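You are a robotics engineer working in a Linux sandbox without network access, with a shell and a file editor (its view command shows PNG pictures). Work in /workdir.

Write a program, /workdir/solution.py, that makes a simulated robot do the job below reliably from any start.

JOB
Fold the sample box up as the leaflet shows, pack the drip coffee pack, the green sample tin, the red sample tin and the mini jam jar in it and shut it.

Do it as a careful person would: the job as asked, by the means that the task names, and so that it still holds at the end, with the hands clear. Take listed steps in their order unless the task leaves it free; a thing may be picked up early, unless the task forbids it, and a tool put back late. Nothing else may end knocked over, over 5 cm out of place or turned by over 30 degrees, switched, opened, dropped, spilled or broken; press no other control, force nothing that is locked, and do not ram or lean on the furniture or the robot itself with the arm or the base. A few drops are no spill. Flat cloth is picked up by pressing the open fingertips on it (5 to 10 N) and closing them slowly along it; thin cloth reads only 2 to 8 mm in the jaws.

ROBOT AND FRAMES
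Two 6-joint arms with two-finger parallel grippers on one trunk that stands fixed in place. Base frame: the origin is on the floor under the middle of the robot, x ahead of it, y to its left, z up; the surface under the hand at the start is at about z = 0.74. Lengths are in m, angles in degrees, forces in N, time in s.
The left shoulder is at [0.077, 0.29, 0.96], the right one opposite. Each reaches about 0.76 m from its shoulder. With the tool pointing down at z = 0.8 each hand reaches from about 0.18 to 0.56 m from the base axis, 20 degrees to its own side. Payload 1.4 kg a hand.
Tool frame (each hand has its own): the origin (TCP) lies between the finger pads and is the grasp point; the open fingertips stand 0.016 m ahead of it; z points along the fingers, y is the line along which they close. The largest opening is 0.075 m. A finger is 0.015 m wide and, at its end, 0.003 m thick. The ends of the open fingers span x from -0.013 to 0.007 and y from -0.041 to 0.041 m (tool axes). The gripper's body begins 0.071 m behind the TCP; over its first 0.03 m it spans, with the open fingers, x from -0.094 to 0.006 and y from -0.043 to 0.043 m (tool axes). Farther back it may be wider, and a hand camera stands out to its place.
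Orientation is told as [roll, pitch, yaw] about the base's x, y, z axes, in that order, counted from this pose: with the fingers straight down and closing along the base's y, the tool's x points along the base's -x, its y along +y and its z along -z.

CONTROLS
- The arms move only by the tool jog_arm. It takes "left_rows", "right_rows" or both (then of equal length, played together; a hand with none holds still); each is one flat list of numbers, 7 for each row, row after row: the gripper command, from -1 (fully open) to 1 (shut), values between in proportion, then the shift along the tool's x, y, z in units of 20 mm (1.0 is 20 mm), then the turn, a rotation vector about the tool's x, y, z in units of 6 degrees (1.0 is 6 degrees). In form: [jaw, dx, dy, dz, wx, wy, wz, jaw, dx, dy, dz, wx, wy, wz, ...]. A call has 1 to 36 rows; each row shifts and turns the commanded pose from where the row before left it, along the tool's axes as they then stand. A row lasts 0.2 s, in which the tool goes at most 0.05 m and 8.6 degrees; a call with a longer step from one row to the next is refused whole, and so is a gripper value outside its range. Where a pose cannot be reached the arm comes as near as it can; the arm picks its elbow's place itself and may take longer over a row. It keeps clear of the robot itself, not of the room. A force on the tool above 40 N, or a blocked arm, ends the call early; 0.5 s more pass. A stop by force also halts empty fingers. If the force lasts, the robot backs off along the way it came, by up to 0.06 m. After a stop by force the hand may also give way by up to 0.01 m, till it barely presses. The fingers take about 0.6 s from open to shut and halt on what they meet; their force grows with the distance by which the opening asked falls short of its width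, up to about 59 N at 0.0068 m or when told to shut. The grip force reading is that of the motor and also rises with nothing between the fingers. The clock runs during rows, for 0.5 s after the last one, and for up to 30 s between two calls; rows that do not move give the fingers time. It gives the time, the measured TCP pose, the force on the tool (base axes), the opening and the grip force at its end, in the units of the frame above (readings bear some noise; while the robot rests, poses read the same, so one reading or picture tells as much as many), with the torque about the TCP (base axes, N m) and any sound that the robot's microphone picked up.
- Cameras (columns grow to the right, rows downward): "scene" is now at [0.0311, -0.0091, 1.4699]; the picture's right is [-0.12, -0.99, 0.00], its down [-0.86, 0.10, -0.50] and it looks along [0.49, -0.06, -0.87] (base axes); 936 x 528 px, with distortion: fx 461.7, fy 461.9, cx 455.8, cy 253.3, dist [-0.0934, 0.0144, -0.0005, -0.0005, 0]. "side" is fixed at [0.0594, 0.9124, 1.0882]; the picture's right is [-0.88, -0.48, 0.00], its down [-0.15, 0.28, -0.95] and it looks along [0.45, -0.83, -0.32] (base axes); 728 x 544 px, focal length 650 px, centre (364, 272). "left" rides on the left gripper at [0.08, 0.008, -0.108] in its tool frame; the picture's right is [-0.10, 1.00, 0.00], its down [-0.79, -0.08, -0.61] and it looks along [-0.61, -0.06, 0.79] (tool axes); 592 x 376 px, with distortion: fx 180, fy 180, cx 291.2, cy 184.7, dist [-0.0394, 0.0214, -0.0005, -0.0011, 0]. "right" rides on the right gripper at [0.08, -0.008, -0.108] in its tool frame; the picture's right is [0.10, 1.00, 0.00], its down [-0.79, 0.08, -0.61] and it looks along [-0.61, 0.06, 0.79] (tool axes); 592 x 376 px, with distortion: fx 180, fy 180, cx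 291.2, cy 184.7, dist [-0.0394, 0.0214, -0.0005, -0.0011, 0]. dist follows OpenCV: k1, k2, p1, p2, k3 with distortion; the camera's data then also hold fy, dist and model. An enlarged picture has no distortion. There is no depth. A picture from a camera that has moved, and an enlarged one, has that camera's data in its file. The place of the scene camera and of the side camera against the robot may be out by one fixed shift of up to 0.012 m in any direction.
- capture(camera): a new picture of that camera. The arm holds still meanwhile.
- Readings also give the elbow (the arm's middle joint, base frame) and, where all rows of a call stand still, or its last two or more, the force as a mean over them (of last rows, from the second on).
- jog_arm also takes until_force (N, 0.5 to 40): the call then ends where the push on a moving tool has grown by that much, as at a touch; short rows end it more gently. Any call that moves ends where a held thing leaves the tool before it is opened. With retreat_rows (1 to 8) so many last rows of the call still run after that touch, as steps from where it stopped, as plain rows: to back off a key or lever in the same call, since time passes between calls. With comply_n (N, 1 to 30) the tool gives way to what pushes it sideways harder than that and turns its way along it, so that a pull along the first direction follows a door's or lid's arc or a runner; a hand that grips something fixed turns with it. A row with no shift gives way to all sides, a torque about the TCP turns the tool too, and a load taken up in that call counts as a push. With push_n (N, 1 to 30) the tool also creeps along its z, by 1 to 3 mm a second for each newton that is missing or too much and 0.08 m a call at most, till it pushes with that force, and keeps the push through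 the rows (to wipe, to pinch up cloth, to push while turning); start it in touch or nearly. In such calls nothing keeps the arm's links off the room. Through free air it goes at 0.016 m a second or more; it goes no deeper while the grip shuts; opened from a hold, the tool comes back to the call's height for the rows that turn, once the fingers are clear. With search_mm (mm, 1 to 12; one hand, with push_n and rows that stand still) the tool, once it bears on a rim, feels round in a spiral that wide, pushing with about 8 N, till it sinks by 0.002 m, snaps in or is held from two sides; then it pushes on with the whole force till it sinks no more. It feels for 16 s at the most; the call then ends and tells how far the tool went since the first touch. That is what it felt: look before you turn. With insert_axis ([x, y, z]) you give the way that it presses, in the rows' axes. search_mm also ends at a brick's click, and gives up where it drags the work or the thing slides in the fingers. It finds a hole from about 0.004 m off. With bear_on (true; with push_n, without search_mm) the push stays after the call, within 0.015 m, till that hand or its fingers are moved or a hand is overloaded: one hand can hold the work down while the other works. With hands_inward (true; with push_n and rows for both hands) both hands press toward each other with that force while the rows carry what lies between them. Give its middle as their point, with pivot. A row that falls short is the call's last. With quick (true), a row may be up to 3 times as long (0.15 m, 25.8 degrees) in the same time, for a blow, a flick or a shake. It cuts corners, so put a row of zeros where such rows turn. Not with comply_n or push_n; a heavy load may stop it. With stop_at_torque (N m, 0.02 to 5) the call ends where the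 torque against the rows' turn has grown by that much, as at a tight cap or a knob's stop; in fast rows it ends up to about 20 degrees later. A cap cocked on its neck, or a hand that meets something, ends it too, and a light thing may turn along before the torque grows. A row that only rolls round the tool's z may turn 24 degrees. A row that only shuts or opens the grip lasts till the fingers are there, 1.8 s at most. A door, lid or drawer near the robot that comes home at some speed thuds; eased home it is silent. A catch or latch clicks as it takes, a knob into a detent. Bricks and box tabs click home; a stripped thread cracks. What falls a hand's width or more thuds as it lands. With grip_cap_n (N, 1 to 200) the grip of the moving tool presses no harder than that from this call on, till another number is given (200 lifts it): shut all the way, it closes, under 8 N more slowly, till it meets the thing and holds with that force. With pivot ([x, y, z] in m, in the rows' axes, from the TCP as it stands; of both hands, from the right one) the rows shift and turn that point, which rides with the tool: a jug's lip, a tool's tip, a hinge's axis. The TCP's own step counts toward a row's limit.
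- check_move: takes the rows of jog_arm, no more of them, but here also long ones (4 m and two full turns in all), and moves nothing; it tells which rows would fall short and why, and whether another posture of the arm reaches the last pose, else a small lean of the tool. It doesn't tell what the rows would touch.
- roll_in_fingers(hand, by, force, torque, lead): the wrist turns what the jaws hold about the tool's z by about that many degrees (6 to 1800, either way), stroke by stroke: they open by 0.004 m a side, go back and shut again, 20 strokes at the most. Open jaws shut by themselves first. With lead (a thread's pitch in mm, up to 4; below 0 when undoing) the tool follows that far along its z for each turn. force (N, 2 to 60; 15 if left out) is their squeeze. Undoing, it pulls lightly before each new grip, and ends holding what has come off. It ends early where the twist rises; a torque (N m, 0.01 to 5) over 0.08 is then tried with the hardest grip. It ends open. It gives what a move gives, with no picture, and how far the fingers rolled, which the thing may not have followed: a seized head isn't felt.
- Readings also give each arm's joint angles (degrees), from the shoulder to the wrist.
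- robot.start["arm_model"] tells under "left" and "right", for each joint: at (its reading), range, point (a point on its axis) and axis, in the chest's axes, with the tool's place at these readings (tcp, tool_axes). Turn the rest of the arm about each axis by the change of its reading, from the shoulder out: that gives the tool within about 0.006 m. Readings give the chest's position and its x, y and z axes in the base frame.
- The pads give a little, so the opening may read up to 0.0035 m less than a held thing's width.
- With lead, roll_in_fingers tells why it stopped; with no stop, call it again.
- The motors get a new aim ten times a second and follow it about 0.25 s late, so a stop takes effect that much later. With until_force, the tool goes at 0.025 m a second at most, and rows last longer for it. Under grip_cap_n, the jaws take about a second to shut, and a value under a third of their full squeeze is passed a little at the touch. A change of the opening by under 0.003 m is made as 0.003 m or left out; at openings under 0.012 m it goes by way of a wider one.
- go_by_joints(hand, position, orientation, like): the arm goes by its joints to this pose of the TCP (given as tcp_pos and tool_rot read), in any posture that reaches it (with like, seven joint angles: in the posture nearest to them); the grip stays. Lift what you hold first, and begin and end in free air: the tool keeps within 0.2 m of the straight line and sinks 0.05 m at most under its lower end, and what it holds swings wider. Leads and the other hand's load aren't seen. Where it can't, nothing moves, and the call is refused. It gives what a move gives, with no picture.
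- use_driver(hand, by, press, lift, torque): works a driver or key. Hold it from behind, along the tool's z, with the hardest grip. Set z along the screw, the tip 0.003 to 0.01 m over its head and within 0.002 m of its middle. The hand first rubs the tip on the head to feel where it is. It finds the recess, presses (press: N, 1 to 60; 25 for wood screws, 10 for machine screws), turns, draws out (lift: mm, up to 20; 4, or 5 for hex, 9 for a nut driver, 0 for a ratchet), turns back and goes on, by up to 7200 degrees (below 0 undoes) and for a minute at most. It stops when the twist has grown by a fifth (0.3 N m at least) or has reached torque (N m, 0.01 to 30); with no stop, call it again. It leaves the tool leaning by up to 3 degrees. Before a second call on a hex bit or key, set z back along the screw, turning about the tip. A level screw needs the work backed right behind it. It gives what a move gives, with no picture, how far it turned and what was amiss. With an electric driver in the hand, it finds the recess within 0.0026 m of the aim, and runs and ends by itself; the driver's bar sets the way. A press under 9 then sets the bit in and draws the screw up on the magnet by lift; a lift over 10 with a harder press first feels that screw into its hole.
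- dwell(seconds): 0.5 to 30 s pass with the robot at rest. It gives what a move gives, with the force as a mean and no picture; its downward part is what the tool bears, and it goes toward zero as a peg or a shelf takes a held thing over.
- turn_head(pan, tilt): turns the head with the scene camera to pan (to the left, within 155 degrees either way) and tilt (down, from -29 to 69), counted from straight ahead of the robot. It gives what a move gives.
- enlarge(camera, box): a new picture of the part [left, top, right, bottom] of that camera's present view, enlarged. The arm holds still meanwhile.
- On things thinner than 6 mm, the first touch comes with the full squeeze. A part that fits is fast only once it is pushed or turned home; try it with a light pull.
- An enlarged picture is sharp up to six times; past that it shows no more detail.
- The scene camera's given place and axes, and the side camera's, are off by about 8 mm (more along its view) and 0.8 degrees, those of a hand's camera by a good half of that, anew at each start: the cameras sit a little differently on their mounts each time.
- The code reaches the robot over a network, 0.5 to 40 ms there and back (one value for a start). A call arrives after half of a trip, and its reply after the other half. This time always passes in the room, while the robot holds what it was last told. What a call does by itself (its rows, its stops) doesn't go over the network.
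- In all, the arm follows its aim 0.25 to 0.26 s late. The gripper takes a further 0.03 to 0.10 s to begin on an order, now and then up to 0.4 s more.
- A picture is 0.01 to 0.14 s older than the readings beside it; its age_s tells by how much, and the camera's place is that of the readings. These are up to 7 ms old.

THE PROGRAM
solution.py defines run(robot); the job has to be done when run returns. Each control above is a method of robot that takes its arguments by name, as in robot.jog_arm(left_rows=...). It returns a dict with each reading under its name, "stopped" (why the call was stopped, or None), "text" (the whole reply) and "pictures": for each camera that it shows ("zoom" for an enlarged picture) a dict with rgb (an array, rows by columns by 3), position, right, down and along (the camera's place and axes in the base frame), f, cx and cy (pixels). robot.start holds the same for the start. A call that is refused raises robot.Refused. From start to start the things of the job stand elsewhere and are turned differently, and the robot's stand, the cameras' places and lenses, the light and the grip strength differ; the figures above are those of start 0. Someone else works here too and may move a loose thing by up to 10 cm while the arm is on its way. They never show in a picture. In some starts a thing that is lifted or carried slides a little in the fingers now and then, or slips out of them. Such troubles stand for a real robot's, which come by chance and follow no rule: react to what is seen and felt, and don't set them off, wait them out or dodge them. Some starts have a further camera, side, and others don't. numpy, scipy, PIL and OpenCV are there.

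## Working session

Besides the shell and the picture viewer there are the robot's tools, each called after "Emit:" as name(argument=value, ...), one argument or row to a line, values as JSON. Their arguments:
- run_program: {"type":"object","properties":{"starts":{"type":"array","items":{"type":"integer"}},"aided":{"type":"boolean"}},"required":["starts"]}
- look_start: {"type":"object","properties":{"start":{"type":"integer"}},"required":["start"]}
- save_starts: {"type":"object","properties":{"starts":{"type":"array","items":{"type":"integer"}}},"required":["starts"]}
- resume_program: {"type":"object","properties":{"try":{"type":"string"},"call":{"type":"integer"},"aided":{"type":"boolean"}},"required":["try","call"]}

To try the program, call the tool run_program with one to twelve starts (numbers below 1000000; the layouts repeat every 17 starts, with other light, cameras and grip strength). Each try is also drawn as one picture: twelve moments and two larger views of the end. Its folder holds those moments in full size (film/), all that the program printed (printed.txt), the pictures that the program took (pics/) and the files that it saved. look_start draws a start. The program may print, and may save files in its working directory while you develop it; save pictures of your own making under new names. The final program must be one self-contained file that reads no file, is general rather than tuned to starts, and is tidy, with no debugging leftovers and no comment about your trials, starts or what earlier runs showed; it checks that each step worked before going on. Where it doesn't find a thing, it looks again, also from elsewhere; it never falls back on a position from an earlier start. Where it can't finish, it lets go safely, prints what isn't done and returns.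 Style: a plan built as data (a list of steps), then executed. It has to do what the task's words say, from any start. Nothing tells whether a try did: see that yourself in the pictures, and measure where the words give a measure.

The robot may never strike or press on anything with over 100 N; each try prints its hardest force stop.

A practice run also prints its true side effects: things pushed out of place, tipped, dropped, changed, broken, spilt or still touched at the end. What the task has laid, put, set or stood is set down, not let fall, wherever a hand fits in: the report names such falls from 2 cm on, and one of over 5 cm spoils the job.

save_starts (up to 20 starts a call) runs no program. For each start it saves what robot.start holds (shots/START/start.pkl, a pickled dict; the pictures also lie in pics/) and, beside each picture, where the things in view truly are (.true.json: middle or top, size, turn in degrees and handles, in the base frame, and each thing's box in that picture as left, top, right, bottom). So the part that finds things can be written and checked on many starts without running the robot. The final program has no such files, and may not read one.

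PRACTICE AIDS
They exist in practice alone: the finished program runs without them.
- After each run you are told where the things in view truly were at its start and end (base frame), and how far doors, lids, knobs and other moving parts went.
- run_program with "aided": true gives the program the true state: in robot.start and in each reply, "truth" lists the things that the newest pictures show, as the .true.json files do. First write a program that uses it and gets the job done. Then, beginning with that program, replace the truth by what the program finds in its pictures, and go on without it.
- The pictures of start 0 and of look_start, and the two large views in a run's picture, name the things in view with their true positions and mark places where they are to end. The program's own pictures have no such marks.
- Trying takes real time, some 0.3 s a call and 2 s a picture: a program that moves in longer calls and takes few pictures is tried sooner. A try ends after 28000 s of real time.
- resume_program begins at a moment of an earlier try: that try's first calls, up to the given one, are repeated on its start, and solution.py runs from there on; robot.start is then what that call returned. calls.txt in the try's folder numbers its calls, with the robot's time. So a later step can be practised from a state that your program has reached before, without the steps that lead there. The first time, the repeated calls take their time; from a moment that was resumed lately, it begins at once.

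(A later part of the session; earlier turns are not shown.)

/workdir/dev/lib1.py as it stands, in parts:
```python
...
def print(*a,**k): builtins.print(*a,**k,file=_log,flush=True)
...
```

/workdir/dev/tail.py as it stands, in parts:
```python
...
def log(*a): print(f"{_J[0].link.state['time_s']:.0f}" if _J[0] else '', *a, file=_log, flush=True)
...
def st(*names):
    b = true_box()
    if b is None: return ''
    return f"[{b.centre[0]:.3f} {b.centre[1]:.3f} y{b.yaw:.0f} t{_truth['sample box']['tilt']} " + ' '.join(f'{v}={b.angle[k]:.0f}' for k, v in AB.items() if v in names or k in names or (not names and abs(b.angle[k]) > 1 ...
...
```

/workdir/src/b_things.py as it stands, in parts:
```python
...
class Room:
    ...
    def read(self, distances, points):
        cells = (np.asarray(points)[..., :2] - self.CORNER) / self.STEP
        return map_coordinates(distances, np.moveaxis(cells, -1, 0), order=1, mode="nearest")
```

Emit:
run_program(
  starts=[17,19,23,24,25,26,27,28,30,31,32,33],
  aided=true,
)

```text
start 17: the program ran to its end; ended at 1073 s after 821 calls; force stops 3, the hardest at 40 N; side effects: none; picture: runs/140_start17/film.png
truly, at the start (base frame, m): sample box middle [0.388, 0.19, 0.741], turned 11.0 degrees; drip coffee pack middle [0.442, -0.24, 0.754], turned 178.0 degrees; sample box inside top [0.388, 0.192, 0.743], turned 11.0 degrees; sample tin middle [0.529, -0.028, 0.754], turned 130.0 degrees; sample tin middle [0.666, -0.145, 0.754], turned -112.0 degrees; mini jam jar middle [0.455, -0.121, 0.757], turned -110.0 degrees; sample box left side middle [0.279, 0.17, 0.741], turned to 0.0 degrees (shut 90.0, open 0.0); sample box front wall middle [0.408, 0.088, 0.741], turned to -0.0 degrees (shut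 90.0, open 0.0); sample box back wall middle [0.369, 0.293, 0.741], turned to -0.0 degrees (shut 90.0, open 0.0); sample box left front ear middle [0.298, 0.067, 0.741], turned to -0.0 degrees (shut 90.0, open 0.0); sample box wall top middle [0.413, 0.06, 0.741], turned to -0.0 degrees (shut 90.0, open 0.0); sample box left back ear middle [0.26, 0.272, 0.741], turned to 0.0 degrees (shut 90.0, open 0.0); sample box right side middle [0.498, 0.211, 0.741], turned to 0.0 degrees (shut 90.0, open 0.0); sample box inner wall middle [0.418, 0.033, 0.741], turned to 0.0 degrees (shut 90.0, open 0.0); sample box right front ear middle [0.517, 0.108, 0.741], turned to -0.0 degrees (shut 90.0, open 0.0); sample box right back ear middle [0.479, 0.313, 0.741], turned to 0.0 degrees (shut 90.0, open 0.0)
truly, at the end (base frame, m): sample box middle [0.395, 0.06, 0.741], turned -16.0 degrees; drip coffee pack middle [0.37, 0.099, 0.757], turned 163.0 degrees; sample box inside top [0.395, 0.062, 0.743], turned -16.0 degrees; sample tin middle [0.354, 0.045, 0.758], turned 128.0 degrees; sample tin middle [0.42, 0.025, 0.758], turned -113.0 degrees; mini jam jar middle [0.443, 0.082, 0.76], turned -66.0 degrees; sample box left back ear middle [0.359, 0.148, 0.767], turned to 92.1 degrees (shut 90.0, open 0.0); sample box back wall middle [0.416, 0.136, 0.767], turned to 90.1 degrees (shut 90.0, open 0.0); sample box left lid wing middle [0.316, 0.086, 0.769], turned to 87.9 degrees (shut 90.0, open 0.0); sample box left side middle [0.311, 0.084, 0.767], turned to 89.6 degrees (shut 90.0, open 0.0)
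truly, parts that move: sample box left side turns from 90 (shut) to 0 (open) degrees: 0 at the start, 0 to 135.5 on the way, 89.6 at the end; sample box front wall turns from 90 (shut) to 0 (open) degrees: -0 at the start, -2.5 to 92 on the way, 89.5 at the end; sample box back wall turns from 90 (shut) to 0 (open) degrees: -0 at the start, -1.7 to 90.6 on the way, 90.1 at the end; sample box left front ear turns from 90 (shut) to 0 (open) degrees: -0 at the start, -2.2 to 129.2 on the way, 89.6 at the end; sample box wall top turns from 90 (shut) to 0 (open) degrees: -0 at the start, -0.1 to 98.3 on the way, 80.6 at the end; sample box left back ear turns from 90 (shut) to 0 (open) degrees: 0 at the start, -2.2 to 159.9 on the way, 92.1 at the end; sample box right side turns from 90 (shut) to 0 (open) degrees: 0 at the start, 0 to 136.4 on the way, 89.7 at the end; sample box inner wall turns from 90 (shut) to 0 (open) degrees: 0 at the start, -1.6 to 110.4 on the way, 98.6 at the end

start 19: the program ran to its end; ended at 171 s after 150 calls; force stops 1, the hardest at 40 N; side effects: none; picture: runs/140_start19/film.png
truly, at the start (base frame, m): sample box middle [0.479, 0.123, 0.741], turned -27.0 degrees; drip coffee pack middle [0.489, -0.297, 0.754], turned 61.0 degrees; sample box inside top [0.48, 0.124, 0.743], turned -27.0 degrees; sample tin middle [0.624, -0.115, 0.754], turned -159.0 degrees; sample tin middle [0.361, -0.121, 0.754], turned 11.0 degrees; mini jam jar middle [0.397, -0.198, 0.757], turned 133.0 degrees; sample box left front ear middle [0.332, 0.081, 0.741], turned to -0.0 degrees (shut 90.0, open 0.0); sample box inner wall middle [0.405, -0.02, 0.741], turned to -0.0 degrees (shut 90.0, open 0.0); sample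 box wall top middle [0.418, 0.005, 0.741], turned to -0.0 degrees (shut 90.0, open 0.0); sample box front wall middle [0.431, 0.03, 0.741], turned to -0.0 degrees (shut 90.0, open 0.0); sample box left side middle [0.38, 0.174, 0.741], turned to 0.0 degrees (shut 90.0, open 0.0); sample box right front ear middle [0.53, -0.022, 0.741], turned to -0.0 degrees (shut 90.0, open 0.0); sample box left back ear middle [0.428, 0.266, 0.741], turned to 0.0 degrees (shut 90.0, open 0.0); sample box right side middle [0.579, 0.071, 0.741], turned to 0.0 degrees (shut 90.0, open 0.0); sample box back wall middle [0.527, 0.215, 0.741], turned to -0.0 degrees (shut 90.0, open 0.0)
truly, at the end (base frame, m): sample box middle [0.435, 0.154, 0.741], turned -31.0 degrees; drip coffee pack middle [0.489, -0.297, 0.754], turned 61.0 degrees; sample box inside top [0.436, 0.155, 0.743], turned -31.0 degrees; sample tin middle [0.554, -0.356, 0.755], turned -160.0 degrees; sample tin middle [0.339, -0.302, 0.755], turned 11.0 degrees; mini jam jar middle [0.399, -0.243, 0.757], turned 133.0 degrees; sample box right side middle [0.531, 0.097, 0.742], turned to 0.0 degrees (shut 90.0, open 0.0); sample box right front ear middle [0.477, 0.007, 0.742], turned to -0.0 degrees (shut 90.0, open 0.0); sample box right back ear middle [0.584, 0.186, 0.742], turned to 0.0 degrees (shut 90.0, open 0.0); sample box front wall middle [0.381, 0.065, 0.742], turned to 0.0 degrees (shut 90.0, open 0.0); sample box back wall middle [0.488, 0.243, 0.741], turned to -0.0 degrees (shut 90.0, open 0.0); sample box wall top middle [0.367, 0.04, 0.742], turned to -0.0 degrees (shut 90.0, open 0.0); sample box inner wall middle [0.352, 0.016, 0.742], turned to -0.0 degrees (shut 90.0, open 0.0); sample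 box left side middle [0.339, 0.211, 0.742], turned to 0.0 degrees (shut 90.0, open 0.0); sample box left front ear middle [0.285, 0.121, 0.742], turned to -0.0 degrees (shut 90.0, open 0.0); sample box left back ear middle [0.392, 0.3, 0.742], turned to 0.0 degrees (shut 90.0, open 0.0)
truly, parts that move: sample box left front ear turns from 90 (shut) to 0 (open) degrees: -0 at the start, -0 to -0 on the way, -0 at the end; sample box inner wall turns from 90 (shut) to 0 (open) degrees: -0 at the start, -0 to -0 on the way, -0 at the end; sample box wall top turns from 90 (shut) to 0 (open) degrees: -0 at the start, -0 to -0 on the way, -0 at the end; sample box front wall turns from 90 (shut) to 0 (open) degrees: -0 at the start, -0 to -0 on the way, 0 at the end; sample box left side turns from 90 (shut) to 0 (open) degrees: 0 at the start, 0 to 0 on the way, 0 at the end; sample box right front ear turns from 90 (shut) to 0 (open) degrees: -0 at the start, -0 to -0 on the way, -0 at the end; sample box left back ear turns from 90 (shut) to 0 (open) degrees: 0 at the start, 0 to 0 on the way, 0 at the end; sample box right side turns from 90 (shut) to 0 (open) degrees: 0 at the start, 0 to 0 on the way, 0 at the end

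start 23: the program ran to its end; ended at 1017 s after 754 calls; force stops 0; side effects: none; picture: runs/140_start23/film.png
truly, at the start (base frame, m): sample box middle [0.422, 0.237, 0.741], turned 14.0 degrees; drip coffee pack middle [0.328, -0.214, 0.754], turned -99.0 degrees; sample box inside top [0.422, 0.238, 0.743], turned 14.0 degrees; sample tin middle [0.421, -0.146, 0.754], turned 11.0 degrees; sample tin middle [0.265, -0.031, 0.754], turned 13.0 degrees; mini jam jar middle [0.555, 0.018, 0.757], turned 12.0 degrees; sample box left front ear middle [0.339, 0.108, 0.741], turned to -0.0 degrees (shut 90.0, open 0.0); sample box left side middle [0.314, 0.21, 0.741], turned to 0.0 degrees (shut 90.0, open 0.0); sample box front wall middle [0.447, 0.135, 0.741], turned to -0.0 degrees (shut 90.0, open 0.0); sample box wall top middle [0.453, 0.108, 0.741], turned to -0.0 degrees (shut 90.0, open 0.0); sample box left back ear middle [0.29, 0.311, 0.741], turned to 0.0 degrees (shut 90.0, open 0.0); sample box inner wall middle [0.46, 0.081, 0.741], turned to -0.0 degrees (shut 90.0, open 0.0); sample box back wall middle [0.398, 0.338, 0.741], turned to -0.0 degrees (shut 90.0, open 0.0); sample box right front ear middle [0.555, 0.161, 0.741], turned to -0.0 degrees (shut 90.0, open 0.0); sample box right side middle [0.531, 0.263, 0.741], turned to 0.0 degrees (shut 90.0, open 0.0); sample box left lid wing middle [0.275, 0.414, 0.741], turned to 0.0 degrees (shut 90.0, open 0.0)
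truly, at the end (base frame, m): sample box middle [0.389, 0.065, 0.741], turned -15.0 degrees; drip coffee pack middle [0.364, 0.102, 0.757], turned 166.0 degrees; sample box inside top [0.39, 0.067, 0.743], turned -15.0 degrees; sample tin middle [0.345, 0.044, 0.758], turned 43.0 degrees; sample tin middle [0.414, 0.031, 0.758], turned 28.0 degrees; mini jam jar middle [0.433, 0.08, 0.76], turned 11.0 degrees; sample box left back ear middle [0.351, 0.152, 0.767], turned to 91.8 degrees (shut 90.0, open 0.0); sample box back wall middle [0.409, 0.143, 0.767], turned to 87.9 degrees (shut 90.0, open 0.0); sample box left lid wing middle [0.31, 0.09, 0.77], turned to 88.2 degrees (shut 90.0, open 0.0); sample box left side middle [0.306, 0.087, 0.767], turned to 89.6 degrees (shut 90.0, open 0.0)
truly, parts that move: sample box left front ear turns from 90 (shut) to 0 (open) degrees: -0 at the start, -2.2 to 128.9 on the way, 89.6 at the end; sample box left side turns from 90 (shut) to 0 (open) degrees: 0 at the start, 0 to 135.5 on the way, 89.6 at the end; sample box front wall turns from 90 (shut) to 0 (open) degrees: -0 at the start, -0.9 to 90.6 on the way, 89.5 at the end; sample box wall top turns from 90 (shut) to 0 (open) degrees: -0 at the start, -0.1 to 98.4 on the way, 79.4 at the end; sample box left back ear turns from 90 (shut) to 0 (open) degrees: 0 at the start, -2.2 to 160.5 on the way, 91.8 at the end; sample box inner wall turns from 90 (shut) to 0 (open) degrees: -0 at the start, -0.4 to 110.3 on the way, 99.6 at the end; sample box back wall turns from 90 (shut) to 0 (open) degrees: -0 at the start, -0.2 to 90.7 on the way, 87.9 at the end; sample box right front ear turns from 90 (shut) to 0 (open) degrees: -0 at the start, -3.6 to 129.6 on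 the way, 89.6 at the end

start 24: the program ran to its end; ended at 1031 s after 823 calls; force stops 0; side effects: none; picture: runs/140_start24/film.png
truly, at the start (base frame, m): sample box middle [0.464, 0.292, 0.741], turned -2.0 degrees; drip coffee pack middle [0.442, -0.17, 0.754], turned 165.0 degrees; sample box inside top [0.465, 0.294, 0.743], turned -2.0 degrees; sample tin middle [0.531, -0.031, 0.754], turned 179.0 degrees; sample tin middle [0.407, -0.069, 0.754], turned 104.0 degrees; mini jam jar middle [0.531, 0.048, 0.757], turned -122.0 degrees; sample box left front ear middle [0.349, 0.192, 0.741], turned to -0.0 degrees (shut 90.0, open 0.0); sample box left side middle [0.353, 0.297, 0.741], turned to 0.0 degrees (shut 90.0, open 0.0); sample box front wall middle [0.46, 0.188, 0.741], turned to -0.0 degrees (shut 90.0, open 0.0); sample box wall top middle [0.459, 0.159, 0.741], turned to -0.0 degrees (shut 90.0, open 0.0); sample box inner wall middle [0.458, 0.132, 0.741], turned to 0.0 degrees (shut 90.0, open 0.0); sample box left back ear middle [0.357, 0.4, 0.741], turned to 0.0 degrees (shut 90.0, open 0.0); sample box back wall middle [0.469, 0.396, 0.741], turned to -0.0 degrees (shut 90.0, open 0.0); sample box right front ear middle [0.571, 0.182, 0.741], turned to -0.0 degrees (shut 90.0, open 0.0); sample box right side middle [0.576, 0.287, 0.741], turned to 0.0 degrees (shut 90.0, open 0.0); sample box right back ear middle [0.58, 0.391, 0.741], turned to 0.0 degrees (shut 90.0, open 0.0)
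truly, at the end (base frame, m): sample box middle [0.386, 0.068, 0.742], turned -14.0 degrees; drip coffee pack middle [0.445, -0.275, 0.754], turned -180.0 degrees; sample box inside top [0.386, 0.069, 0.743], turned -14.0 degrees; sample tin middle [0.54, -0.256, 0.755], turned 179.0 degrees; sample tin middle [0.348, -0.256, 0.755], turned 104.0 degrees; mini jam jar middle [0.54, -0.344, 0.757], turned -122.0 degrees; sample box left lid wing middle [0.354, 0.288, 0.761], turned to 85.5 degrees (shut 90.0, open 0.0); sample box lid flap middle [0.454, 0.345, 0.76], turned to 64.9 degrees (shut 90.0, open 0.0); sample box lid middle [0.434, 0.265, 0.741], turned to 0.0 degrees (shut 90.0, open 0.0); sample box left back ear middle [0.346, 0.155, 0.767], turned to 91.1 degrees (shut 90.0, open 0.0); sample box right lid wing middle [0.516, 0.248, 0.761], turned to 87.6 degrees (shut 90.0, open 0.0); sample box back wall middle [0.411, 0.169, 0.742], turned to -0.0 degrees (shut 90.0, open 0.0); sample box left side middle [0.301, 0.089, 0.767], turned to 88.8 degrees (shut 90.0, open 0.0)
truly, parts that move: sample box left front ear turns from 90 (shut) to 0 (open) degrees: -0 at the start, -3.5 to 130.8 on the way, 89.6 at the end; sample box left side turns from 90 (shut) to 0 (open) degrees: 0 at the start, 0 to 136.2 on the way, 88.8 at the end; sample box front wall turns from 90 (shut) to 0 (open) degrees: -0 at the start, -0.9 to 92.6 on the way, 89.5 at the end; sample box wall top turns from 90 (shut) to 0 (open) degrees: -0 at the start, -0.1 to 97.3 on the way, 79.9 at the end; sample box inner wall turns from 90 (shut) to 0 (open) degrees: 0 at the start, -0.6 to 111.6 on the way, 99.1 at the end; sample box left back ear turns from 90 (shut) to 0 (open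) degrees: 0 at the start, -3.4 to 158.2 on the way, 91.1 at the end; sample box back wall turns from 90 (shut) to 0 (open) degrees: -0 at the start, -1.1 to 2.7 on the way, -0 at the end; sample box right front ear turns from 90 (shut) to 0 (open) degrees: -0 at the start, -0 to 126.9 on the way, 89.6 at the end

start 25: the program ran to its end; ended at 890 s after 693 calls; force stops 2, the hardest at 40 N; side effects: none; picture: runs/140_start25/film.png
truly, at the start (base frame, m): sample box middle [0.483, 0.067, 0.741], turned 38.0 degrees; drip coffee pack middle [0.274, -0.02, 0.754], turned 20.0 degrees; sample box inside top [0.482, 0.069, 0.743], turned 38.0 degrees; sample tin middle [0.453, -0.224, 0.754], turned -139.0 degrees; sample tin middle [0.378, -0.144, 0.754], turned -90.0 degrees; mini jam jar middle [0.606, -0.135, 0.757], turned -70.0 degrees; sample box left back ear middle [0.331, 0.08, 0.741], turned to 0.0 degrees (shut 90.0, open 0.0); sample box left lid wing middle [0.276, 0.168, 0.741], turned to 0.0 degrees (shut 90.0, open 0.0); sample box back wall middle [0.419, 0.15, 0.741], turned to -0.0 degrees (shut 90.0, open 0.0); sample box lid middle [0.358, 0.228, 0.741], turned to 0.0 degrees (shut 90.0, open 0.0); sample box left side middle [0.395, -0.001, 0.741], turned to 0.0 degrees (shut 90.0, open 0.0); sample box lid flap middle [0.299, 0.302, 0.741], turned to 0.0 degrees (shut 90.0, open 0.0); sample box right lid wing middle [0.435, 0.292, 0.741], turned to 0.0 degrees (shut 90.0, open 0.0); sample box right back ear middle [0.507, 0.218, 0.741], turned to 0.0 degrees (shut 90.0, open 0.0); sample box left front ear middle [0.46, -0.084, 0.741], turned to -0.0 degrees (shut 90.0, open 0.0); sample box right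 side middle [0.571, 0.136, 0.741], turned to 0.0 degrees (shut 90.0, open 0.0)
truly, at the end (base frame, m): sample box middle [0.377, 0.048, 0.742], turned -15.0 degrees; drip coffee pack middle [0.283, -0.344, 0.754], turned 0.0 degrees; sample box inside top [0.378, 0.049, 0.743], turned -15.0 degrees; sample tin middle [0.453, -0.267, 0.755], turned -139.0 degrees; sample tin middle [0.363, -0.269, 0.755], turned -90.0 degrees; mini jam jar middle [0.539, -0.269, 0.757], turned -70.0 degrees; sample box left lid wing middle [0.348, 0.268, 0.761], turned to 85.6 degrees (shut 90.0, open 0.0); sample box lid flap middle [0.449, 0.324, 0.76], turned to 64.4 degrees (shut 90.0, open 0.0); sample box lid middle [0.428, 0.244, 0.741], turned to 0.0 degrees (shut 90.0, open 0.0); sample box left back ear middle [0.339, 0.134, 0.767], turned to 93.1 degrees (shut 90.0, open 0.0); sample box right lid wing middle [0.51, 0.226, 0.761], turned to 84.1 degrees (shut 90.0, open 0.0); sample box back wall middle [0.403, 0.149, 0.742], turned to -0.0 degrees (shut 90.0, open 0.0); sample box left side middle [0.293, 0.07, 0.767], turned to 88.8 degrees (shut 90.0, open 0.0); sample box right back ear middle [0.453, 0.104, 0.767], turned to 95.1 degrees (shut 90.0, open 0.0)
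truly, parts that move: sample box left back ear turns from 90 (shut) to 0 (open) degrees: 0 at the start, -2.3 to 161.1 on the way, 93.1 at the end; sample box left lid wing turns from 90 (shut) to 0 (open) degrees: 0 at the start, 0 to 145.8 on the way, 85.6 at the end; sample box back wall turns from 90 (shut) to 0 (open) degrees: -0 at the start, -1.7 to 1.8 on the way, -0 at the end; sample box lid turns from 90 (shut) to 0 (open) degrees: 0 at the start, -0.1 to 0.1 on the way, 0 at the end; sample box left side turns from 90 (shut) to 0 (open) degrees: 0 at the start, 0 to 135.6 on the way, 88.8 at the end; sample box lid flap turns from 90 (shut) to 0 (open) degrees: 0 at the start, 0 to 111.5 on the way, 64.4 at the end; sample box right lid wing turns from 90 (shut) to 0 (open) degrees: 0 at the start, 0 to 144.1 on the way, 84.1 at the end; sample box right back ear turns from 90 (shut) to 0 (open) degrees: 0 at the start, -0.6 to 163.7 on the way, 95.1 at the end

start 26: the program ran to its end; ended at 1047 s after 800 calls; force stops 2, the hardest at 40 N; side effects: none; picture: runs/140_start26/film.png
truly, at the start (base frame, m): sample box middle [0.491, 0.194, 0.741], turned 43.0 degrees; drip coffee pack middle [0.311, -0.097, 0.754], turned 128.0 degrees; sample box inside top [0.49, 0.195, 0.743], turned 43.0 degrees; sample tin middle [0.364, 0.023, 0.754], turned -44.0 degrees; sample tin middle [0.572, -0.14, 0.754], turned 83.0 degrees; mini jam jar middle [0.447, -0.096, 0.757], turned 97.0 degrees; sample box left back ear middle [0.339, 0.193, 0.741], turned to 0.0 degrees (shut 90.0, open 0.0); sample box left side middle [0.41, 0.118, 0.741], turned to -0.0 degrees (shut 90.0, open 0.0); sample box left lid wing middle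 [0.276, 0.275, 0.741], turned to 0.0 degrees (shut 90.0, open 0.0); sample box left front ear middle [0.482, 0.041, 0.741], turned to -0.0 degrees (shut 90.0, open 0.0); sample box back wall middle [0.42, 0.27, 0.741], turned to -0.0 degrees (shut 90.0, open 0.0); sample box lid middle [0.352, 0.342, 0.741], turned to 0.0 degrees (shut 90.0, open 0.0); sample box front wall middle [0.562, 0.118, 0.741], turned to -0.0 degrees (shut 90.0, open 0.0); sample box wall top middle [0.582, 0.097, 0.741], turned to -0.0 degrees (shut 90.0, open 0.0); sample box inner wall middle [0.601, 0.077, 0.741], turned to 0.0 degrees (shut 90.0, open 0.0); sample box right back ear middle [0.501, 0.346, 0.741], turned to 0.0 degrees (shut 90.0, open 0.0)
truly, at the end (base frame, m): sample box middle [0.383, 0.046, 0.741], turned -13.0 degrees; drip coffee pack middle [0.36, 0.088, 0.757], turned 167.0 degrees; sample box inside top [0.384, 0.048, 0.743], turned -13.0 degrees; sample tin middle [0.342, 0.027, 0.758], turned -43.0 degrees; sample tin middle [0.409, 0.013, 0.758], turned 85.0 degrees; mini jam jar middle [0.43, 0.068, 0.76], turned 143.0 degrees; sample box left back ear middle [0.343, 0.133, 0.767], turned to 90.0 degrees (shut 90.0, open 0.0); sample box back wall middle [0.401, 0.124, 0.767], turned to 88.9 degrees (shut 90.0, open 0.0); sample box left lid wing middle [0.304, 0.069, 0.769], turned to 87.9 degrees (shut 90.0, open 0.0); sample box left side middle [0.299, 0.066, 0.767], turned to 89.6 degrees (shut 90.0, open 0.0)
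truly, parts that move: sample box left back ear turns from 90 (shut) to 0 (open) degrees: 0 at the start, -3.6 to 160.6 on the way, 90 at the end; sample box left side turns from 90 (shut) to 0 (open) degrees: -0 at the start, -0 to 136.3 on the way, 89.6 at the end; sample box left lid wing turns from 90 (shut) to 0 (open) degrees: 0 at the start, 0 to 148.6 on the way, 87.9 at the end; sample box left front ear turns from 90 (shut) to 0 (open) degrees: -0 at the start, -3.6 to 133.5 on the way, 89.6 at the end; sample box back wall turns from 90 (shut) to 0 (open) degrees: -0 at the start, -0.3 to 90.6 on the way, 88.9 at the end; sample box lid turns from 90 (shut) to 0 (open) degrees: 0 at the start, -0.2 to 93.7 on the way, 93.7 at the end; sample box front wall turns from 90 (shut) to 0 (open) degrees: -0 at the start, -2.4 to 91.8 on the way, 89.5 at the end; sample box wall top turns from 90 (shut) to 0 (open) degrees: -0 at the start, -0.2 to 98.4 on the way, 80.7 at the end

start 27: the program ran to its end; ended at 897 s after 686 calls; force stops 1, the hardest at 40 N; side effects: none; picture: runs/140_start27/film.png
truly, at the start (base frame, m): sample box middle [0.375, 0.133, 0.741], turned -17.0 degrees; drip coffee pack middle [0.326, -0.266, 0.754], turned -36.0 degrees; sample box inside top [0.375, 0.135, 0.743], turned -17.0 degrees; sample tin middle [0.546, -0.169, 0.754], turned 74.0 degrees; sample tin middle [0.47, -0.285, 0.754], turned 63.0 degrees; mini jam jar middle [0.33, -0.143, 0.757], turned 97.0 degrees; sample box front wall middle [0.345, 0.033, 0.741], turned to -0.0 degrees (shut 90.0, open 0.0); sample box left side middle [0.268, 0.165, 0.741], turned to 0.0 degrees (shut 90.0, open 0.0); sample box left front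 ear middle [0.238, 0.065, 0.741], turned to -0.0 degrees (shut 90.0, open 0.0); sample box wall top middle [0.337, 0.006, 0.741], turned to -0.0 degrees (shut 90.0, open 0.0); sample box inner wall middle [0.329, -0.02, 0.741], turned to 0.0 degrees (shut 90.0, open 0.0); sample box back wall middle [0.404, 0.233, 0.741], turned to -0.0 degrees (shut 90.0, open 0.0); sample box right side middle [0.482, 0.101, 0.741], turned to 0.0 degrees (shut 90.0, open 0.0); sample box right front ear middle [0.451, 0.001, 0.741], turned to -0.0 degrees (shut 90.0, open 0.0); sample box left back ear middle [0.298, 0.265, 0.741], turned to 0.0 degrees (shut 90.0, open 0.0); sample box right back ear middle [0.511, 0.201, 0.741], turned to 0.0 degrees (shut 90.0, open 0.0)
truly, at the end (base frame, m): sample box middle [0.383, 0.063, 0.741], turned -14.0 degrees; drip coffee pack middle [0.358, 0.101, 0.757], turned -14.0 degrees; sample box inside top [0.383, 0.065, 0.743], turned -14.0 degrees; sample tin middle [0.343, 0.045, 0.758], turned 105.0 degrees; sample tin middle [0.409, 0.029, 0.758], turned 109.0 degrees; mini jam jar middle [0.429, 0.088, 0.76], turned 129.0 degrees; sample box left back ear middle [0.343, 0.15, 0.767], turned to 92.0 degrees (shut 90.0, open 0.0); sample box back wall middle [0.401, 0.14, 0.767], turned to 90.2 degrees (shut 90.0, open 0.0); sample box left lid wing middle [0.303, 0.085, 0.769], turned to 87.9 degrees (shut 90.0, open 0.0); sample box left side middle [0.298, 0.084, 0.767], turned to 89.6 degrees (shut 90.0, open 0.0)
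truly, parts that move: sample box front wall turns from 90 (shut) to 0 (open) degrees: -0 at the start, -0.1 to 91.4 on the way, 89.5 at the end; sample box left side turns from 90 (shut) to 0 (open) degrees: 0 at the start, 0 to 135.9 on the way, 89.6 at the end; sample box left front ear turns from 90 (shut) to 0 (open) degrees: -0 at the start, -3 to 129.1 on the way, 89.6 at the end; sample box wall top turns from 90 (shut) to 0 (open) degrees: -0 at the start, -0.1 to 98.1 on the way, 80.9 at the end; sample box inner wall turns from 90 (shut) to 0 (open) degrees: 0 at the start, -0.5 to 109.8 on the way, 98.2 at the end; sample box back wall turns from 90 (shut) to 0 (open) degrees: -0 at the start, -1.8 to 90.6 on the way, 90.2 at the end; sample box right side turns from 90 (shut) to 0 (open) degrees: 0 at the start, 0 to 134.4 on the way, 89.2 at the end; sample box right front ear turns from 90 (shut) to 0 (open) degrees: -0 at the start, -0.5 to 129.8 on the way, 89.6 at the end

start 28: the program ran to its end; ended at 1023 s after 853 calls; force stops 2, the hardest at 40 N; side effects: none; picture: runs/140_start28/film.png
truly, at the start (base frame, m): sample box middle [0.374, 0.197, 0.741], turned -3.0 degrees; drip coffee pack middle [0.463, -0.042, 0.754], turned 95.0 degrees; sample box inside top [0.374, 0.198, 0.743], turned -3.0 degrees; sample tin middle [0.578, -0.033, 0.754], turned 36.0 degrees; sample tin middle [0.507, -0.136, 0.754], turned 152.0 degrees; mini jam jar middle [0.286, -0.149, 0.757], turned 130.0 degrees; sample box left side middle [0.263, 0.203, 0.741], turned to 0.0 degrees (shut 90.0, open 0.0); sample box front wall middle [0.368, 0.093, 0.741], turned to -0.0 degrees (shut 90.0, open 0.0); sample box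 back wall middle [0.38, 0.301, 0.741], turned to -0.0 degrees (shut 90.0, open 0.0); sample box wall top middle [0.366, 0.064, 0.741], turned to -0.0 degrees (shut 90.0, open 0.0); sample box left front ear middle [0.257, 0.098, 0.741], turned to -0.0 degrees (shut 90.0, open 0.0); sample box left back ear middle [0.269, 0.307, 0.741], turned to 0.0 degrees (shut 90.0, open 0.0); sample box right side middle [0.486, 0.19, 0.741], turned to 0.0 degrees (shut 90.0, open 0.0); sample box inner wall middle [0.365, 0.036, 0.741], turned to -0.0 degrees (shut 90.0, open 0.0); sample box right front ear middle [0.479, 0.085, 0.741], turned to -0.0 degrees (shut 90.0, open 0.0); sample box right back ear middle [0.492, 0.294, 0.741], turned to 0.0 degrees (shut 90.0, open 0.0)
truly, at the end (base frame, m): sample box middle [0.378, 0.063, 0.741], turned -15.0 degrees; drip coffee pack middle [0.354, 0.102, 0.757], turned -15.0 degrees; sample box inside top [0.379, 0.064, 0.743], turned -15.0 degrees; sample tin middle [0.336, 0.043, 0.758], turned 21.0 degrees; sample tin middle [0.406, 0.029, 0.758], turned -164.0 degrees; mini jam jar middle [0.287, -0.247, 0.757], turned 130.0 degrees; sample box wall top middle [0.359, -0.011, 0.792], turned to 80.2 degrees (shut 90.0, open 0.0); sample box front wall middle [0.358, -0.014, 0.767], turned to 89.5 degrees (shut 90.0, open 0.0); sample box inner wall middle [0.36, -0.007, 0.768], turned to 98.9 degrees (shut 90.0, open 0.0); sample box left front ear middle [0.303, 0.004, 0.767], turned to 89.6 degrees (shut 90.0, open 0.0); sample box right front ear middle [0.415, -0.025, 0.767], turned to 89.6 degrees (shut 90.0, open 0.0); sample box left lid wing middle [0.351, 0.284, 0.761], turned to 86.7 degrees (shut 90.0, open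 0.0); sample box lid flap middle [0.451, 0.34, 0.76], turned to 62.6 degrees (shut 90.0, open 0.0); sample box lid middle [0.43, 0.259, 0.742], turned to -0.0 degrees (shut 90.0, open 0.0); sample box left side middle [0.294, 0.085, 0.767], turned to 88.7 degrees (shut 90.0, open 0.0); sample box right side middle [0.462, 0.041, 0.767], turned to 89.5 degrees (shut 90.0, open 0.0)
truly, parts that move: sample box left side turns from 90 (shut) to 0 (open) degrees: 0 at the start, 0 to 135.4 on the way, 88.7 at the end; sample box front wall turns from 90 (shut) to 0 (open) degrees: -0 at the start, -0 to 93.5 on the way, 89.5 at the end; sample box back wall turns from 90 (shut) to 0 (open) degrees: -0 at the start, -1.6 to 2.4 on the way, 0 at the end; sample box wall top turns from 90 (shut) to 0 (open) degrees: -0 at the start, -0.2 to 93.7 on the way, 80.2 at the end; sample box left front ear turns from 90 (shut) to 0 (open) degrees: -0 at the start, -2.2 to 123.9 on the way, 89.6 at the end; sample box left back ear turns from 90 (shut) to 0 (open) degrees: 0 at the start, -2.1 to 161.5 on the way, 91 at the end; sample box right side turns from 90 (shut) to 0 (open) degrees: 0 at the start, 0 to 134.3 on the way, 89.5 at the end; sample box inner wall turns from 90 (shut) to 0 (open) degrees: -0 at the start, -0 to 111 on the way, 98.9 at the end

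start 30: the program ran to its end; ended at 938 s after 724 calls; force stops 0; side effects: none; picture: runs/140_start30/film.png
truly, at the start (base frame, m): sample box middle [0.504, 0.278, 0.741], turned 21.0 degrees; drip coffee pack middle [0.328, -0.077, 0.754], turned -89.0 degrees; sample box inside top [0.504, 0.28, 0.743], turned 21.0 degrees; sample tin middle [0.463, -0.03, 0.754], turned 137.0 degrees; sample tin middle [0.31, 0.029, 0.754], turned 178.0 degrees; mini jam jar middle [0.536, 0.051, 0.757], turned 80.0 degrees; sample box left side middle [0.4, 0.238, 0.741], turned to 0.0 degrees (shut 90.0, open 0.0); sample box left back ear middle [0.363, 0.335, 0.741], turned to 0.0 degrees (shut 90.0, open 0.0); sample box left front ear middle [0.438, 0.14, 0.741], turned to -0.0 degrees (shut 90.0, open 0.0); sample box left lid wing middle [0.335, 0.434, 0.741], turned to 0.0 degrees (shut 90.0, open 0.0); sample box back wall middle [0.467, 0.376, 0.741], turned to -0.0 degrees (shut 90.0, open 0.0); sample box front wall middle [0.542, 0.181, 0.741], turned to -0.0 degrees (shut 90.0, open 0.0); sample box lid middle [0.431, 0.468, 0.741], turned to 0.0 degrees (shut 90.0, open 0.0); sample box wall top middle [0.552, 0.155, 0.741], turned to -0.0 degrees (shut 90.0, open 0.0); sample box inner wall middle [0.562, 0.128, 0.741], turned to -0.0 degrees (shut 90.0, open 0.0); sample box right side middle [0.608, 0.319, 0.741], turned to 0.0 degrees (shut 90.0, open 0.0)
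truly, at the end (base frame, m): sample box middle [0.382, 0.057, 0.741], turned -14.0 degrees; drip coffee pack middle [0.358, 0.097, 0.757], turned 165.0 degrees; sample box inside top [0.382, 0.059, 0.743], turned -14.0 degrees; sample tin middle [0.341, 0.041, 0.758], turned 138.0 degrees; sample tin middle [0.41, 0.026, 0.758], turned -151.0 degrees; mini jam jar middle [0.429, 0.084, 0.76], turned 111.0 degrees; sample box left back ear middle [0.344, 0.145, 0.767], turned to 90.1 degrees (shut 90.0, open 0.0); sample box back wall middle [0.402, 0.134, 0.767], turned to 89.2 degrees (shut 90.0, open 0.0); sample box left lid wing middle [0.303, 0.081, 0.769], turned to 87.9 degrees (shut 90.0, open 0.0); sample box left side middle [0.298, 0.079, 0.767], turned to 89.6 degrees (shut 90.0, open 0.0)
truly, parts that move: sample box left side turns from 90 (shut) to 0 (open) degrees: 0 at the start, 0 to 136.9 on the way, 89.6 at the end; sample box left back ear turns from 90 (shut) to 0 (open) degrees: 0 at the start, -4.8 to 159.1 on the way, 90.1 at the end; sample box left front ear turns from 90 (shut) to 0 (open) degrees: -0 at the start, -4.8 to 129.3 on the way, 89.6 at the end; sample box left lid wing turns from 90 (shut) to 0 (open) degrees: 0 at the start, 0 to 149 on the way, 87.9 at the end; sample box back wall turns from 90 (shut) to 0 (open) degrees: -0 at the start, -0.4 to 90.6 on the way, 89.2 at the end; sample box front wall turns from 90 (shut) to 0 (open) degrees: -0 at the start, -0.1 to 92.4 on the way, 89.5 at the end; sample box lid turns from 90 (shut) to 0 (open) degrees: 0 at the start, -0.2 to 93.3 on the way, 93.3 at the end; sample box wall top turns from 90 (shut) to 0 (open) degrees: -0 at the start, -0.2 to 97.8 on the way,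 79.1 at the end

start 31: the program ran to its end; ended at 1023 s after 793 calls; force stops 1, the hardest at 40 N; side effects: none; picture: runs/140_start31/film.png
truly, at the start (base frame, m): sample box middle [0.337, 0.298, 0.741], turned 21.0 degrees; drip coffee pack middle [0.379, -0.083, 0.754], turned 174.0 degrees; sample box inside top [0.337, 0.3, 0.743], turned 21.0 degrees; sample tin middle [0.479, -0.147, 0.754], turned 91.0 degrees; sample tin middle [0.542, 0.089, 0.754], turned -5.0 degrees; mini jam jar middle [0.287, 0.006, 0.757], turned -12.0 degrees; sample box front wall middle [0.374, 0.2, 0.741], turned to -0.0 degrees (shut 90.0, open 0.0); sample box wall top middle [0.384, 0.174, 0.741], turned to -0.0 degrees (shut 90.0, open 0.0); sample box right side middle [0.442, 0.337, 0.741], turned to 0.0 degrees (shut 90.0, open 0.0); sample box right front ear middle [0.479, 0.239, 0.741], turned to -0.0 degrees (shut 90.0, open 0.0); sample box inner wall middle [0.394, 0.148, 0.741], turned to -0.0 degrees (shut 90.0, open 0.0); sample box left side middle [0.233, 0.259, 0.741], turned to 0.0 degrees (shut 90.0, open 0.0); sample box left front ear middle [0.27, 0.161, 0.741], turned to -0.0 degrees (shut 90.0, open 0.0); sample box back wall middle [0.301, 0.396, 0.741], turned to -0.0 degrees (shut 90.0, open 0.0); sample box right back ear middle [0.405, 0.434, 0.741], turned to 0.0 degrees (shut 90.0, open 0.0); sample box left back ear middle [0.196, 0.356, 0.741], turned to 0.0 degrees (shut 90.0, open 0.0)
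truly, at the end (base frame, m): sample box middle [0.379, 0.056, 0.741], turned -15.0 degrees; drip coffee pack middle [0.355, 0.094, 0.757], turned 164.0 degrees; sample box inside top [0.379, 0.058, 0.743], turned -15.0 degrees; sample tin middle [0.338, 0.039, 0.758], turned 64.0 degrees; sample tin middle [0.405, 0.022, 0.758], turned 39.0 degrees; mini jam jar middle [0.427, 0.082, 0.76], turned 32.0 degrees; sample box left back ear middle [0.342, 0.144, 0.767], turned to 93.0 degrees (shut 90.0, open 0.0); sample box back wall middle [0.4, 0.133, 0.767], turned to 90.6 degrees (shut 90.0, open 0.0); sample box left lid wing middle [0.3, 0.08, 0.769], turned to 87.9 degrees (shut 90.0, open 0.0); sample box left side middle [0.295, 0.079, 0.767], turned to 89.6 degrees (shut 90.0, open 0.0)
truly, parts that move: sample box front wall turns from 90 (shut) to 0 (open) degrees: -0 at the start, -0.5 to 92.7 on the way, 89.5 at the end; sample box wall top turns from 90 (shut) to 0 (open) degrees: -0 at the start, -0.1 to 98 on the way, 80.6 at the end; sample box right side turns from 90 (shut) to 0 (open) degrees: 0 at the start, 0 to 129.3 on the way, 89.6 at the end; sample box right front ear turns from 90 (shut) to 0 (open) degrees: -0 at the start, -0 to 130.9 on the way, 89.6 at the end; sample box inner wall turns from 90 (shut) to 0 (open) degrees: -0 at the start, -0.8 to 110.2 on the way, 98.5 at the end; sample box left side turns from 90 (shut) to 0 (open) degrees: 0 at the start, 0 to 135.6 on the way, 89.6 at the end; sample box left front ear turns from 90 (shut) to 0 (open) degrees: -0 at the start, -2.4 to 128.6 on the way, 89.6 at the end; sample box back wall turns from 90 (shut) to 0 (open) degrees: -0 at the start, -1.3 to 90.6 on the way, 90.6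 at the end

start 32: the program ran to its end; ended at 1182 s after 905 calls; force stops 0; side effects: none; picture: runs/140_start32/film.png
truly, at the start (base frame, m): sample box middle [0.383, 0.217, 0.741], turned 26.0 degrees; drip coffee pack middle [0.446, -0.053, 0.754], turned 31.0 degrees; sample box inside top [0.383, 0.219, 0.743], turned 26.0 degrees; sample tin middle [0.546, 0.001, 0.754], turned 141.0 degrees; sample tin middle [0.648, -0.125, 0.754], turned 108.0 degrees; mini jam jar middle [0.359, -0.162, 0.757], turned -145.0 degrees; sample box left side middle [0.283, 0.168, 0.741], turned to 0.0 degrees (shut 90.0, open 0.0); sample box left front ear middle [0.329, 0.074, 0.741], turned to -0.0 degrees (shut 90.0, open 0.0); sample box left back ear middle [0.238, 0.262, 0.741], turned to 0.0 degrees (shut 90.0, open 0.0); sample box front wall middle [0.429, 0.123, 0.741], turned to -0.0 degrees (shut 90.0, open 0.0); sample box back wall middle [0.338, 0.311, 0.741], turned to -0.0 degrees (shut 90.0, open 0.0); sample box wall top middle [0.441, 0.098, 0.741], turned to -0.0 degrees (shut 90.0, open 0.0); sample box inner wall middle [0.453, 0.073, 0.741], turned to -0.0 degrees (shut 90.0, open 0.0); sample box left lid wing middle [0.202, 0.359, 0.741], turned to 0.0 degrees (shut 90.0, open 0.0); sample box right side middle [0.484, 0.266, 0.741], turned to -0.0 degrees (shut 90.0, open 0.0); sample box lid middle [0.295, 0.4, 0.741], turned to -0.0 degrees (shut 90.0, open 0.0)
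truly, at the end (base frame, m): sample box middle [0.357, -0.028, 0.741], turned -13.0 degrees; drip coffee pack middle [0.328, 0.005, 0.757], turned -14.0 degrees; sample box inside top [0.357, -0.026, 0.743], turned -13.0 degrees; sample tin middle [0.307, -0.061, 0.758], turned 169.0 degrees; sample tin middle [0.373, -0.078, 0.757], turned 157.0 degrees; mini jam jar middle [0.389, -0.034, 0.76], turned -99.0 degrees; sample box right side middle [0.441, -0.048, 0.767], turned to 89.6 degrees (shut 90.0, open 0.0); sample box right back ear middle [0.431, 0.03, 0.767], turned to 94.5 degrees (shut 90.0, open 0.0); sample box wall top middle [0.339, -0.102, 0.792], turned to 80.1 degrees (shut 90.0, open 0.0); sample box right front ear middle [0.395, -0.115, 0.767], turned to 89.6 degrees (shut 90.0, open 0.0); sample box inner wall middle [0.34, -0.098, 0.768], turned to 98.9 degrees (shut 90.0, open 0.0); sample box back wall middle [0.381, 0.074, 0.741], turned to -0.0 degrees (shut 90.0, open 0.0); sample box front wall middle [0.338, -0.105, 0.767], turned to 89.5 degrees (shut 90.0, open 0.0); sample box left back ear middle [0.318, 0.067, 0.767], turned to 75.3 degrees (shut 90.0, open 0.0); sample box left side middle [0.272, -0.007, 0.767], turned to 88.6 degrees (shut 90.0, open 0.0); sample box left front ear middle [0.283, -0.088, 0.767], turned to 89.7 degrees (shut 90.0, open 0.0)
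truly, parts that move: sample box left side turns from 90 (shut) to 0 (open) degrees: 0 at the start, 0 to 135.8 on the way, 88.6 at the end; sample box left front ear turns from 90 (shut) to 0 (open) degrees: -0 at the start, -2.7 to 131 on the way, 89.7 at the end; sample box left back ear turns from 90 (shut) to 0 (open) degrees: 0 at the start, -2.7 to 159.9 on the way, 75.3 at the end; sample box front wall turns from 90 (shut) to 0 (open) degrees: -0 at the start, -0.1 to 93.1 on the way, 89.5 at the end; sample box back wall turns from 90 (shut) to 0 (open) degrees: -0 at the start, -1 to 15 on the way, -0 at the end; sample box wall top turns from 90 (shut) to 0 (open) degrees: -0 at the start, -0.2 to 97.3 on the way, 80.1 at the end; sample box inner wall turns from 90 (shut) to 0 (open) degrees: -0 at the start, -0 to 112 on the way, 98.9 at the end; sample box left lid wing turns from 90 (shut) to 0 (open) degrees: 0 at the start, 0 to 150.2 on the way, 88.9 at the end

start 33: the program ran to its end; ended at 1028 s after 785 calls; force stops 0; side effects: none; picture: runs/140_start33/film.png
truly, at the start (base frame, m): sample box middle [0.33, 0.201, 0.741], turned -4.0 degrees; drip coffee pack middle [0.34, -0.142, 0.754], turned -177.0 degrees; sample box inside top [0.33, 0.202, 0.743], turned -4.0 degrees; sample tin middle [0.522, -0.167, 0.754], turned -86.0 degrees; sample tin middle [0.384, -0.055, 0.754], turned 156.0 degrees; mini jam jar middle [0.549, 0.052, 0.757], turned 116.0 degrees; sample box front wall middle [0.323, 0.097, 0.741], turned to -0.0 degrees (shut 90.0, open 0.0); sample box wall top middle [0.321, 0.068, 0.741], turned to -0.0 degrees (shut 90.0, open 0.0); sample box inner wall middle [0.319, 0.04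, 0.741], turned to -0.0 degrees (shut 90.0, open 0.0); sample box left front ear middle [0.211, 0.103, 0.741], turned to -0.0 degrees (shut 90.0, open 0.0); sample box left side middle [0.218, 0.208, 0.741], turned to 0.0 degrees (shut 90.0, open 0.0); sample box right front ear middle [0.434, 0.088, 0.741], turned to -0.0 degrees (shut 90.0, open 0.0); sample box right side middle [0.441, 0.193, 0.741], turned to 0.0 degrees (shut 90.0, open 0.0); sample box back wall middle [0.337, 0.305, 0.741], turned to -0.0 degrees (shut 90.0, open 0.0); sample box left back ear middle [0.225, 0.311, 0.741], turned to 0.0 degrees (shut 90.0, open 0.0); sample box right back ear middle [0.448, 0.297, 0.741], turned to 0.0 degrees (shut 90.0, open 0.0)
truly, at the end (base frame, m): sample box middle [0.387, 0.048, 0.741], turned -14.0 degrees; drip coffee pack middle [0.36, 0.087, 0.757], turned 166.0 degrees; sample box inside top [0.387, 0.05, 0.743], turned -14.0 degrees; sample tin middle [0.347, 0.032, 0.758], turned -53.0 degrees; sample tin middle [0.413, 0.016, 0.758], turned -82.0 degrees; mini jam jar middle [0.434, 0.074, 0.76], turned 162.0 degrees; sample box left back ear middle [0.348, 0.134, 0.767], turned to 92.1 degrees (shut 90.0, open 0.0); sample box back wall middle [0.406, 0.125, 0.767], turned to 89.7 degrees (shut 90.0, open 0.0); sample box left lid wing middle [0.307, 0.07, 0.769], turned to 87.9 degrees (shut 90.0, open 0.0); box leaflet middle [0.669, 0.337, 0.873], turned -79.0 degrees; sample box left side middle [0.303, 0.068, 0.767], turned to 89.6 degrees (shut 90.0, open 0.0)
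truly, parts that move: sample box front wall turns from 90 (shut) to 0 (open) degrees: -0 at the start, -0.1 to 93.7 on the way, 89.5 at the end; sample box wall top turns from 90 (shut) to 0 (open) degrees: -0 at the start, -0.2 to 98.1 on the way, 79.3 at the end; sample box inner wall turns from 90 (shut) to 0 (open) degrees: -0 at the start, -1.3 to 110.5 on the way, 99.8 at the end; sample box left front ear turns from 90 (shut) to 0 (open) degrees: -0 at the start, -0.3 to 131.8 on the way, 89.6 at the end; sample box left side turns from 90 (shut) to 0 (open) degrees: 0 at the start, 0 to 134.3 on the way, 89.6 at the end; sample box right front ear turns from 90 (shut) to 0 (open) degrees: -0 at the start, -0 to 131.9 on the way, 89.6 at the end; sample box right side turns from 90 (shut) to 0 (open) degrees: 0 at the start, 0 to 128.3 on the way, 89.4 at the end; sample box back wall turns from 90 (shut) to 0 (open) degrees: -0 at the start, -0.7 to 90.7 on the way, 89.7 at the end
```

```bash
cd /workdir; cat > dev/brief.sh <<'E'
# failures and long steps of the newest batch
n=${1:-$(ls /workdir/runs | tail -1 | cut -d_ -f1)}
python3 - $n <<'P'
import glob,re,sys
for f in sorted(glob.glob(f'/workdir/runs/{sys.argv[1]}_*/log.txt')):
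    L=open(f).read().split('\n'); st=[(int(l.split()[0]),int(l.split()[2])) for l in L if ' == ' in l]
    print('##',f.split('/')[-2],' '.join(f'{b}:{c[0]-a}' for (a,b),c in zip(st,st[1:]) if c[0]-a>70),'|',[l for l in L if ' == ' in l][-1].split('(')[0], [l for l in L if ' == ' in l][-1][-34:])
    for l in L:
        if 'FAILED ' in l and 'fit' not in l.split('FAILED')[0]: print('    ',l.split('] [0.')[0][:190])
P
E
sh dev/brief.sh
```

```text
## 140_start17 4:91 6:78 11:80 12:124 17:147 23:105 | 1073 == 24 end  =99 B=90 Lid=92 Fl=88 LW=88 RW=88]
## 140_start19  | 166 == 6 fold the right wall up  , real 212) [0.435 0.154 y-31 t0 ]
     146 FAILED Trouble('the left hand cannot reach [0.488, 0.103, 0.751]') [('fold', 1431), ('stroke', 1381), ('insist', 821), ('move', 797)
     159 FAILED Trouble('the left hand cannot reach [0.484, 0.107, 0.751]') [('fold', 1431), ('stroke', 1381), ('insist', 821), ('move', 797)
     171 FAILED Trouble('the left hand cannot reach [0.486, 0.106, 0.751]') [('fold', 1431), ('stroke', 1381), ('insist', 821), ('move', 797)
## 140_start23 4:94 6:91 12:105 17:98 23:109 | 1017 == 24 end  100 B=88 Lid=94 Fl=86 LW=88 RW=89]
## 140_start24 4:101 12:144 17:143 | 989 == 19 pack the coffee pack   F=90 T=80 I=99 Fl=65 LW=86 RW=88]
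     936 FAILED Trouble('the coffee pack cannot be gripped') [('pack', 1754), ('carry', 1293), ('take', 1287)
     985 FAILED Trouble('the coffee pack cannot be gripped') [('pack', 1754), ('carry', 1293), ('take', 1287)
     1031 FAILED Trouble('the coffee pack cannot be gripped') [('pack', 1754), ('carry', 1293), ('take', 1287)
## 140_start25 4:111 10:75 12:130 17:86 | 889 == 19 pack the coffee pack   F=90 T=82 I=98 Fl=64 LW=86 RW=84]
     158 FAILED Trouble('the jam jar cannot be gripped') [('clear_work_place', 1354), ('carry', 1293), ('take', 1287)
     879 FAILED Trouble('the coffee pack does not get into the box') [('pack', 1755)
     886 FAILED Trouble('the coffee pack does not get into the box') [('pack', 1755)
     890 FAILED Trouble('the coffee pack does not get into the box') [('pack', 1755)
## 140_start26 4:89 12:151 17:143 23:109 | 1047 == 24 end  =98 B=89 Lid=94 Fl=86 LW=88 RW=90]
## 140_start27 12:116 17:80 23:102 | 897 == 24 end  =98 B=90 Lid=92 Fl=88 LW=88 RW=89]
## 140_start28 4:93 12:166 17:93 | 976 == 22 pack the jam jar   F=90 T=80 I=99 Fl=63 LW=87 RW=90]
     918 FAILED Trouble('the jam jar cannot be gripped') [('pack', 1754), ('carry', 1293), ('take', 1287)
     970 FAILED Trouble('the jam jar cannot be gripped') [('pack', 1754), ('carry', 1293), ('take', 1287)
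     1023 FAILED Trouble('the jam jar cannot be gripped') [('pack', 1754), ('carry', 1293), ('take', 1287)
## 140_start30 4:93 12:107 17:99 23:104 | 938 == 24 end  100 B=89 Lid=93 Fl=87 LW=88 RW=88]
## 140_start31 4:93 12:163 17:94 23:108 | 1024 == 24 end  =98 B=91 Lid=92 Fl=88 LW=88 RW=88]
## 140_start32 4:99 12:142 17:138 23:170 | 1179 == 14 set the box for packing  T=80 I=99 Lid=5 Fl=50 LW=89 RW=87]
     1122 FAILED Trouble('the back wall does not come up') [('shut_lid', 1919), ('crease_back_wall', 1841)
     1159 FAILED Trouble('the left hand cannot reach [0.437, -0.048, 0.77]') [('move_box', 1200), ('steer_box', 1169), ('insist', 821), ('move', 797)
     1171 FAILED Trouble('the left hand cannot reach [0.441, -0.052, 0.77]') [('move_box', 1200), ('steer_box', 1169), ('insist', 821), ('move', 797)
     1182 FAILED Trouble('the left hand cannot reach [0.442, -0.054, 0.77]') [('move_box', 1200), ('steer_box', 1169), ('insist', 821), ('move', 797)
## 140_start33 4:97 12:125 17:81 23:106 | 1028 == 24 end  100 B=90 Lid=93 Fl=87 LW=88 RW=91]
```

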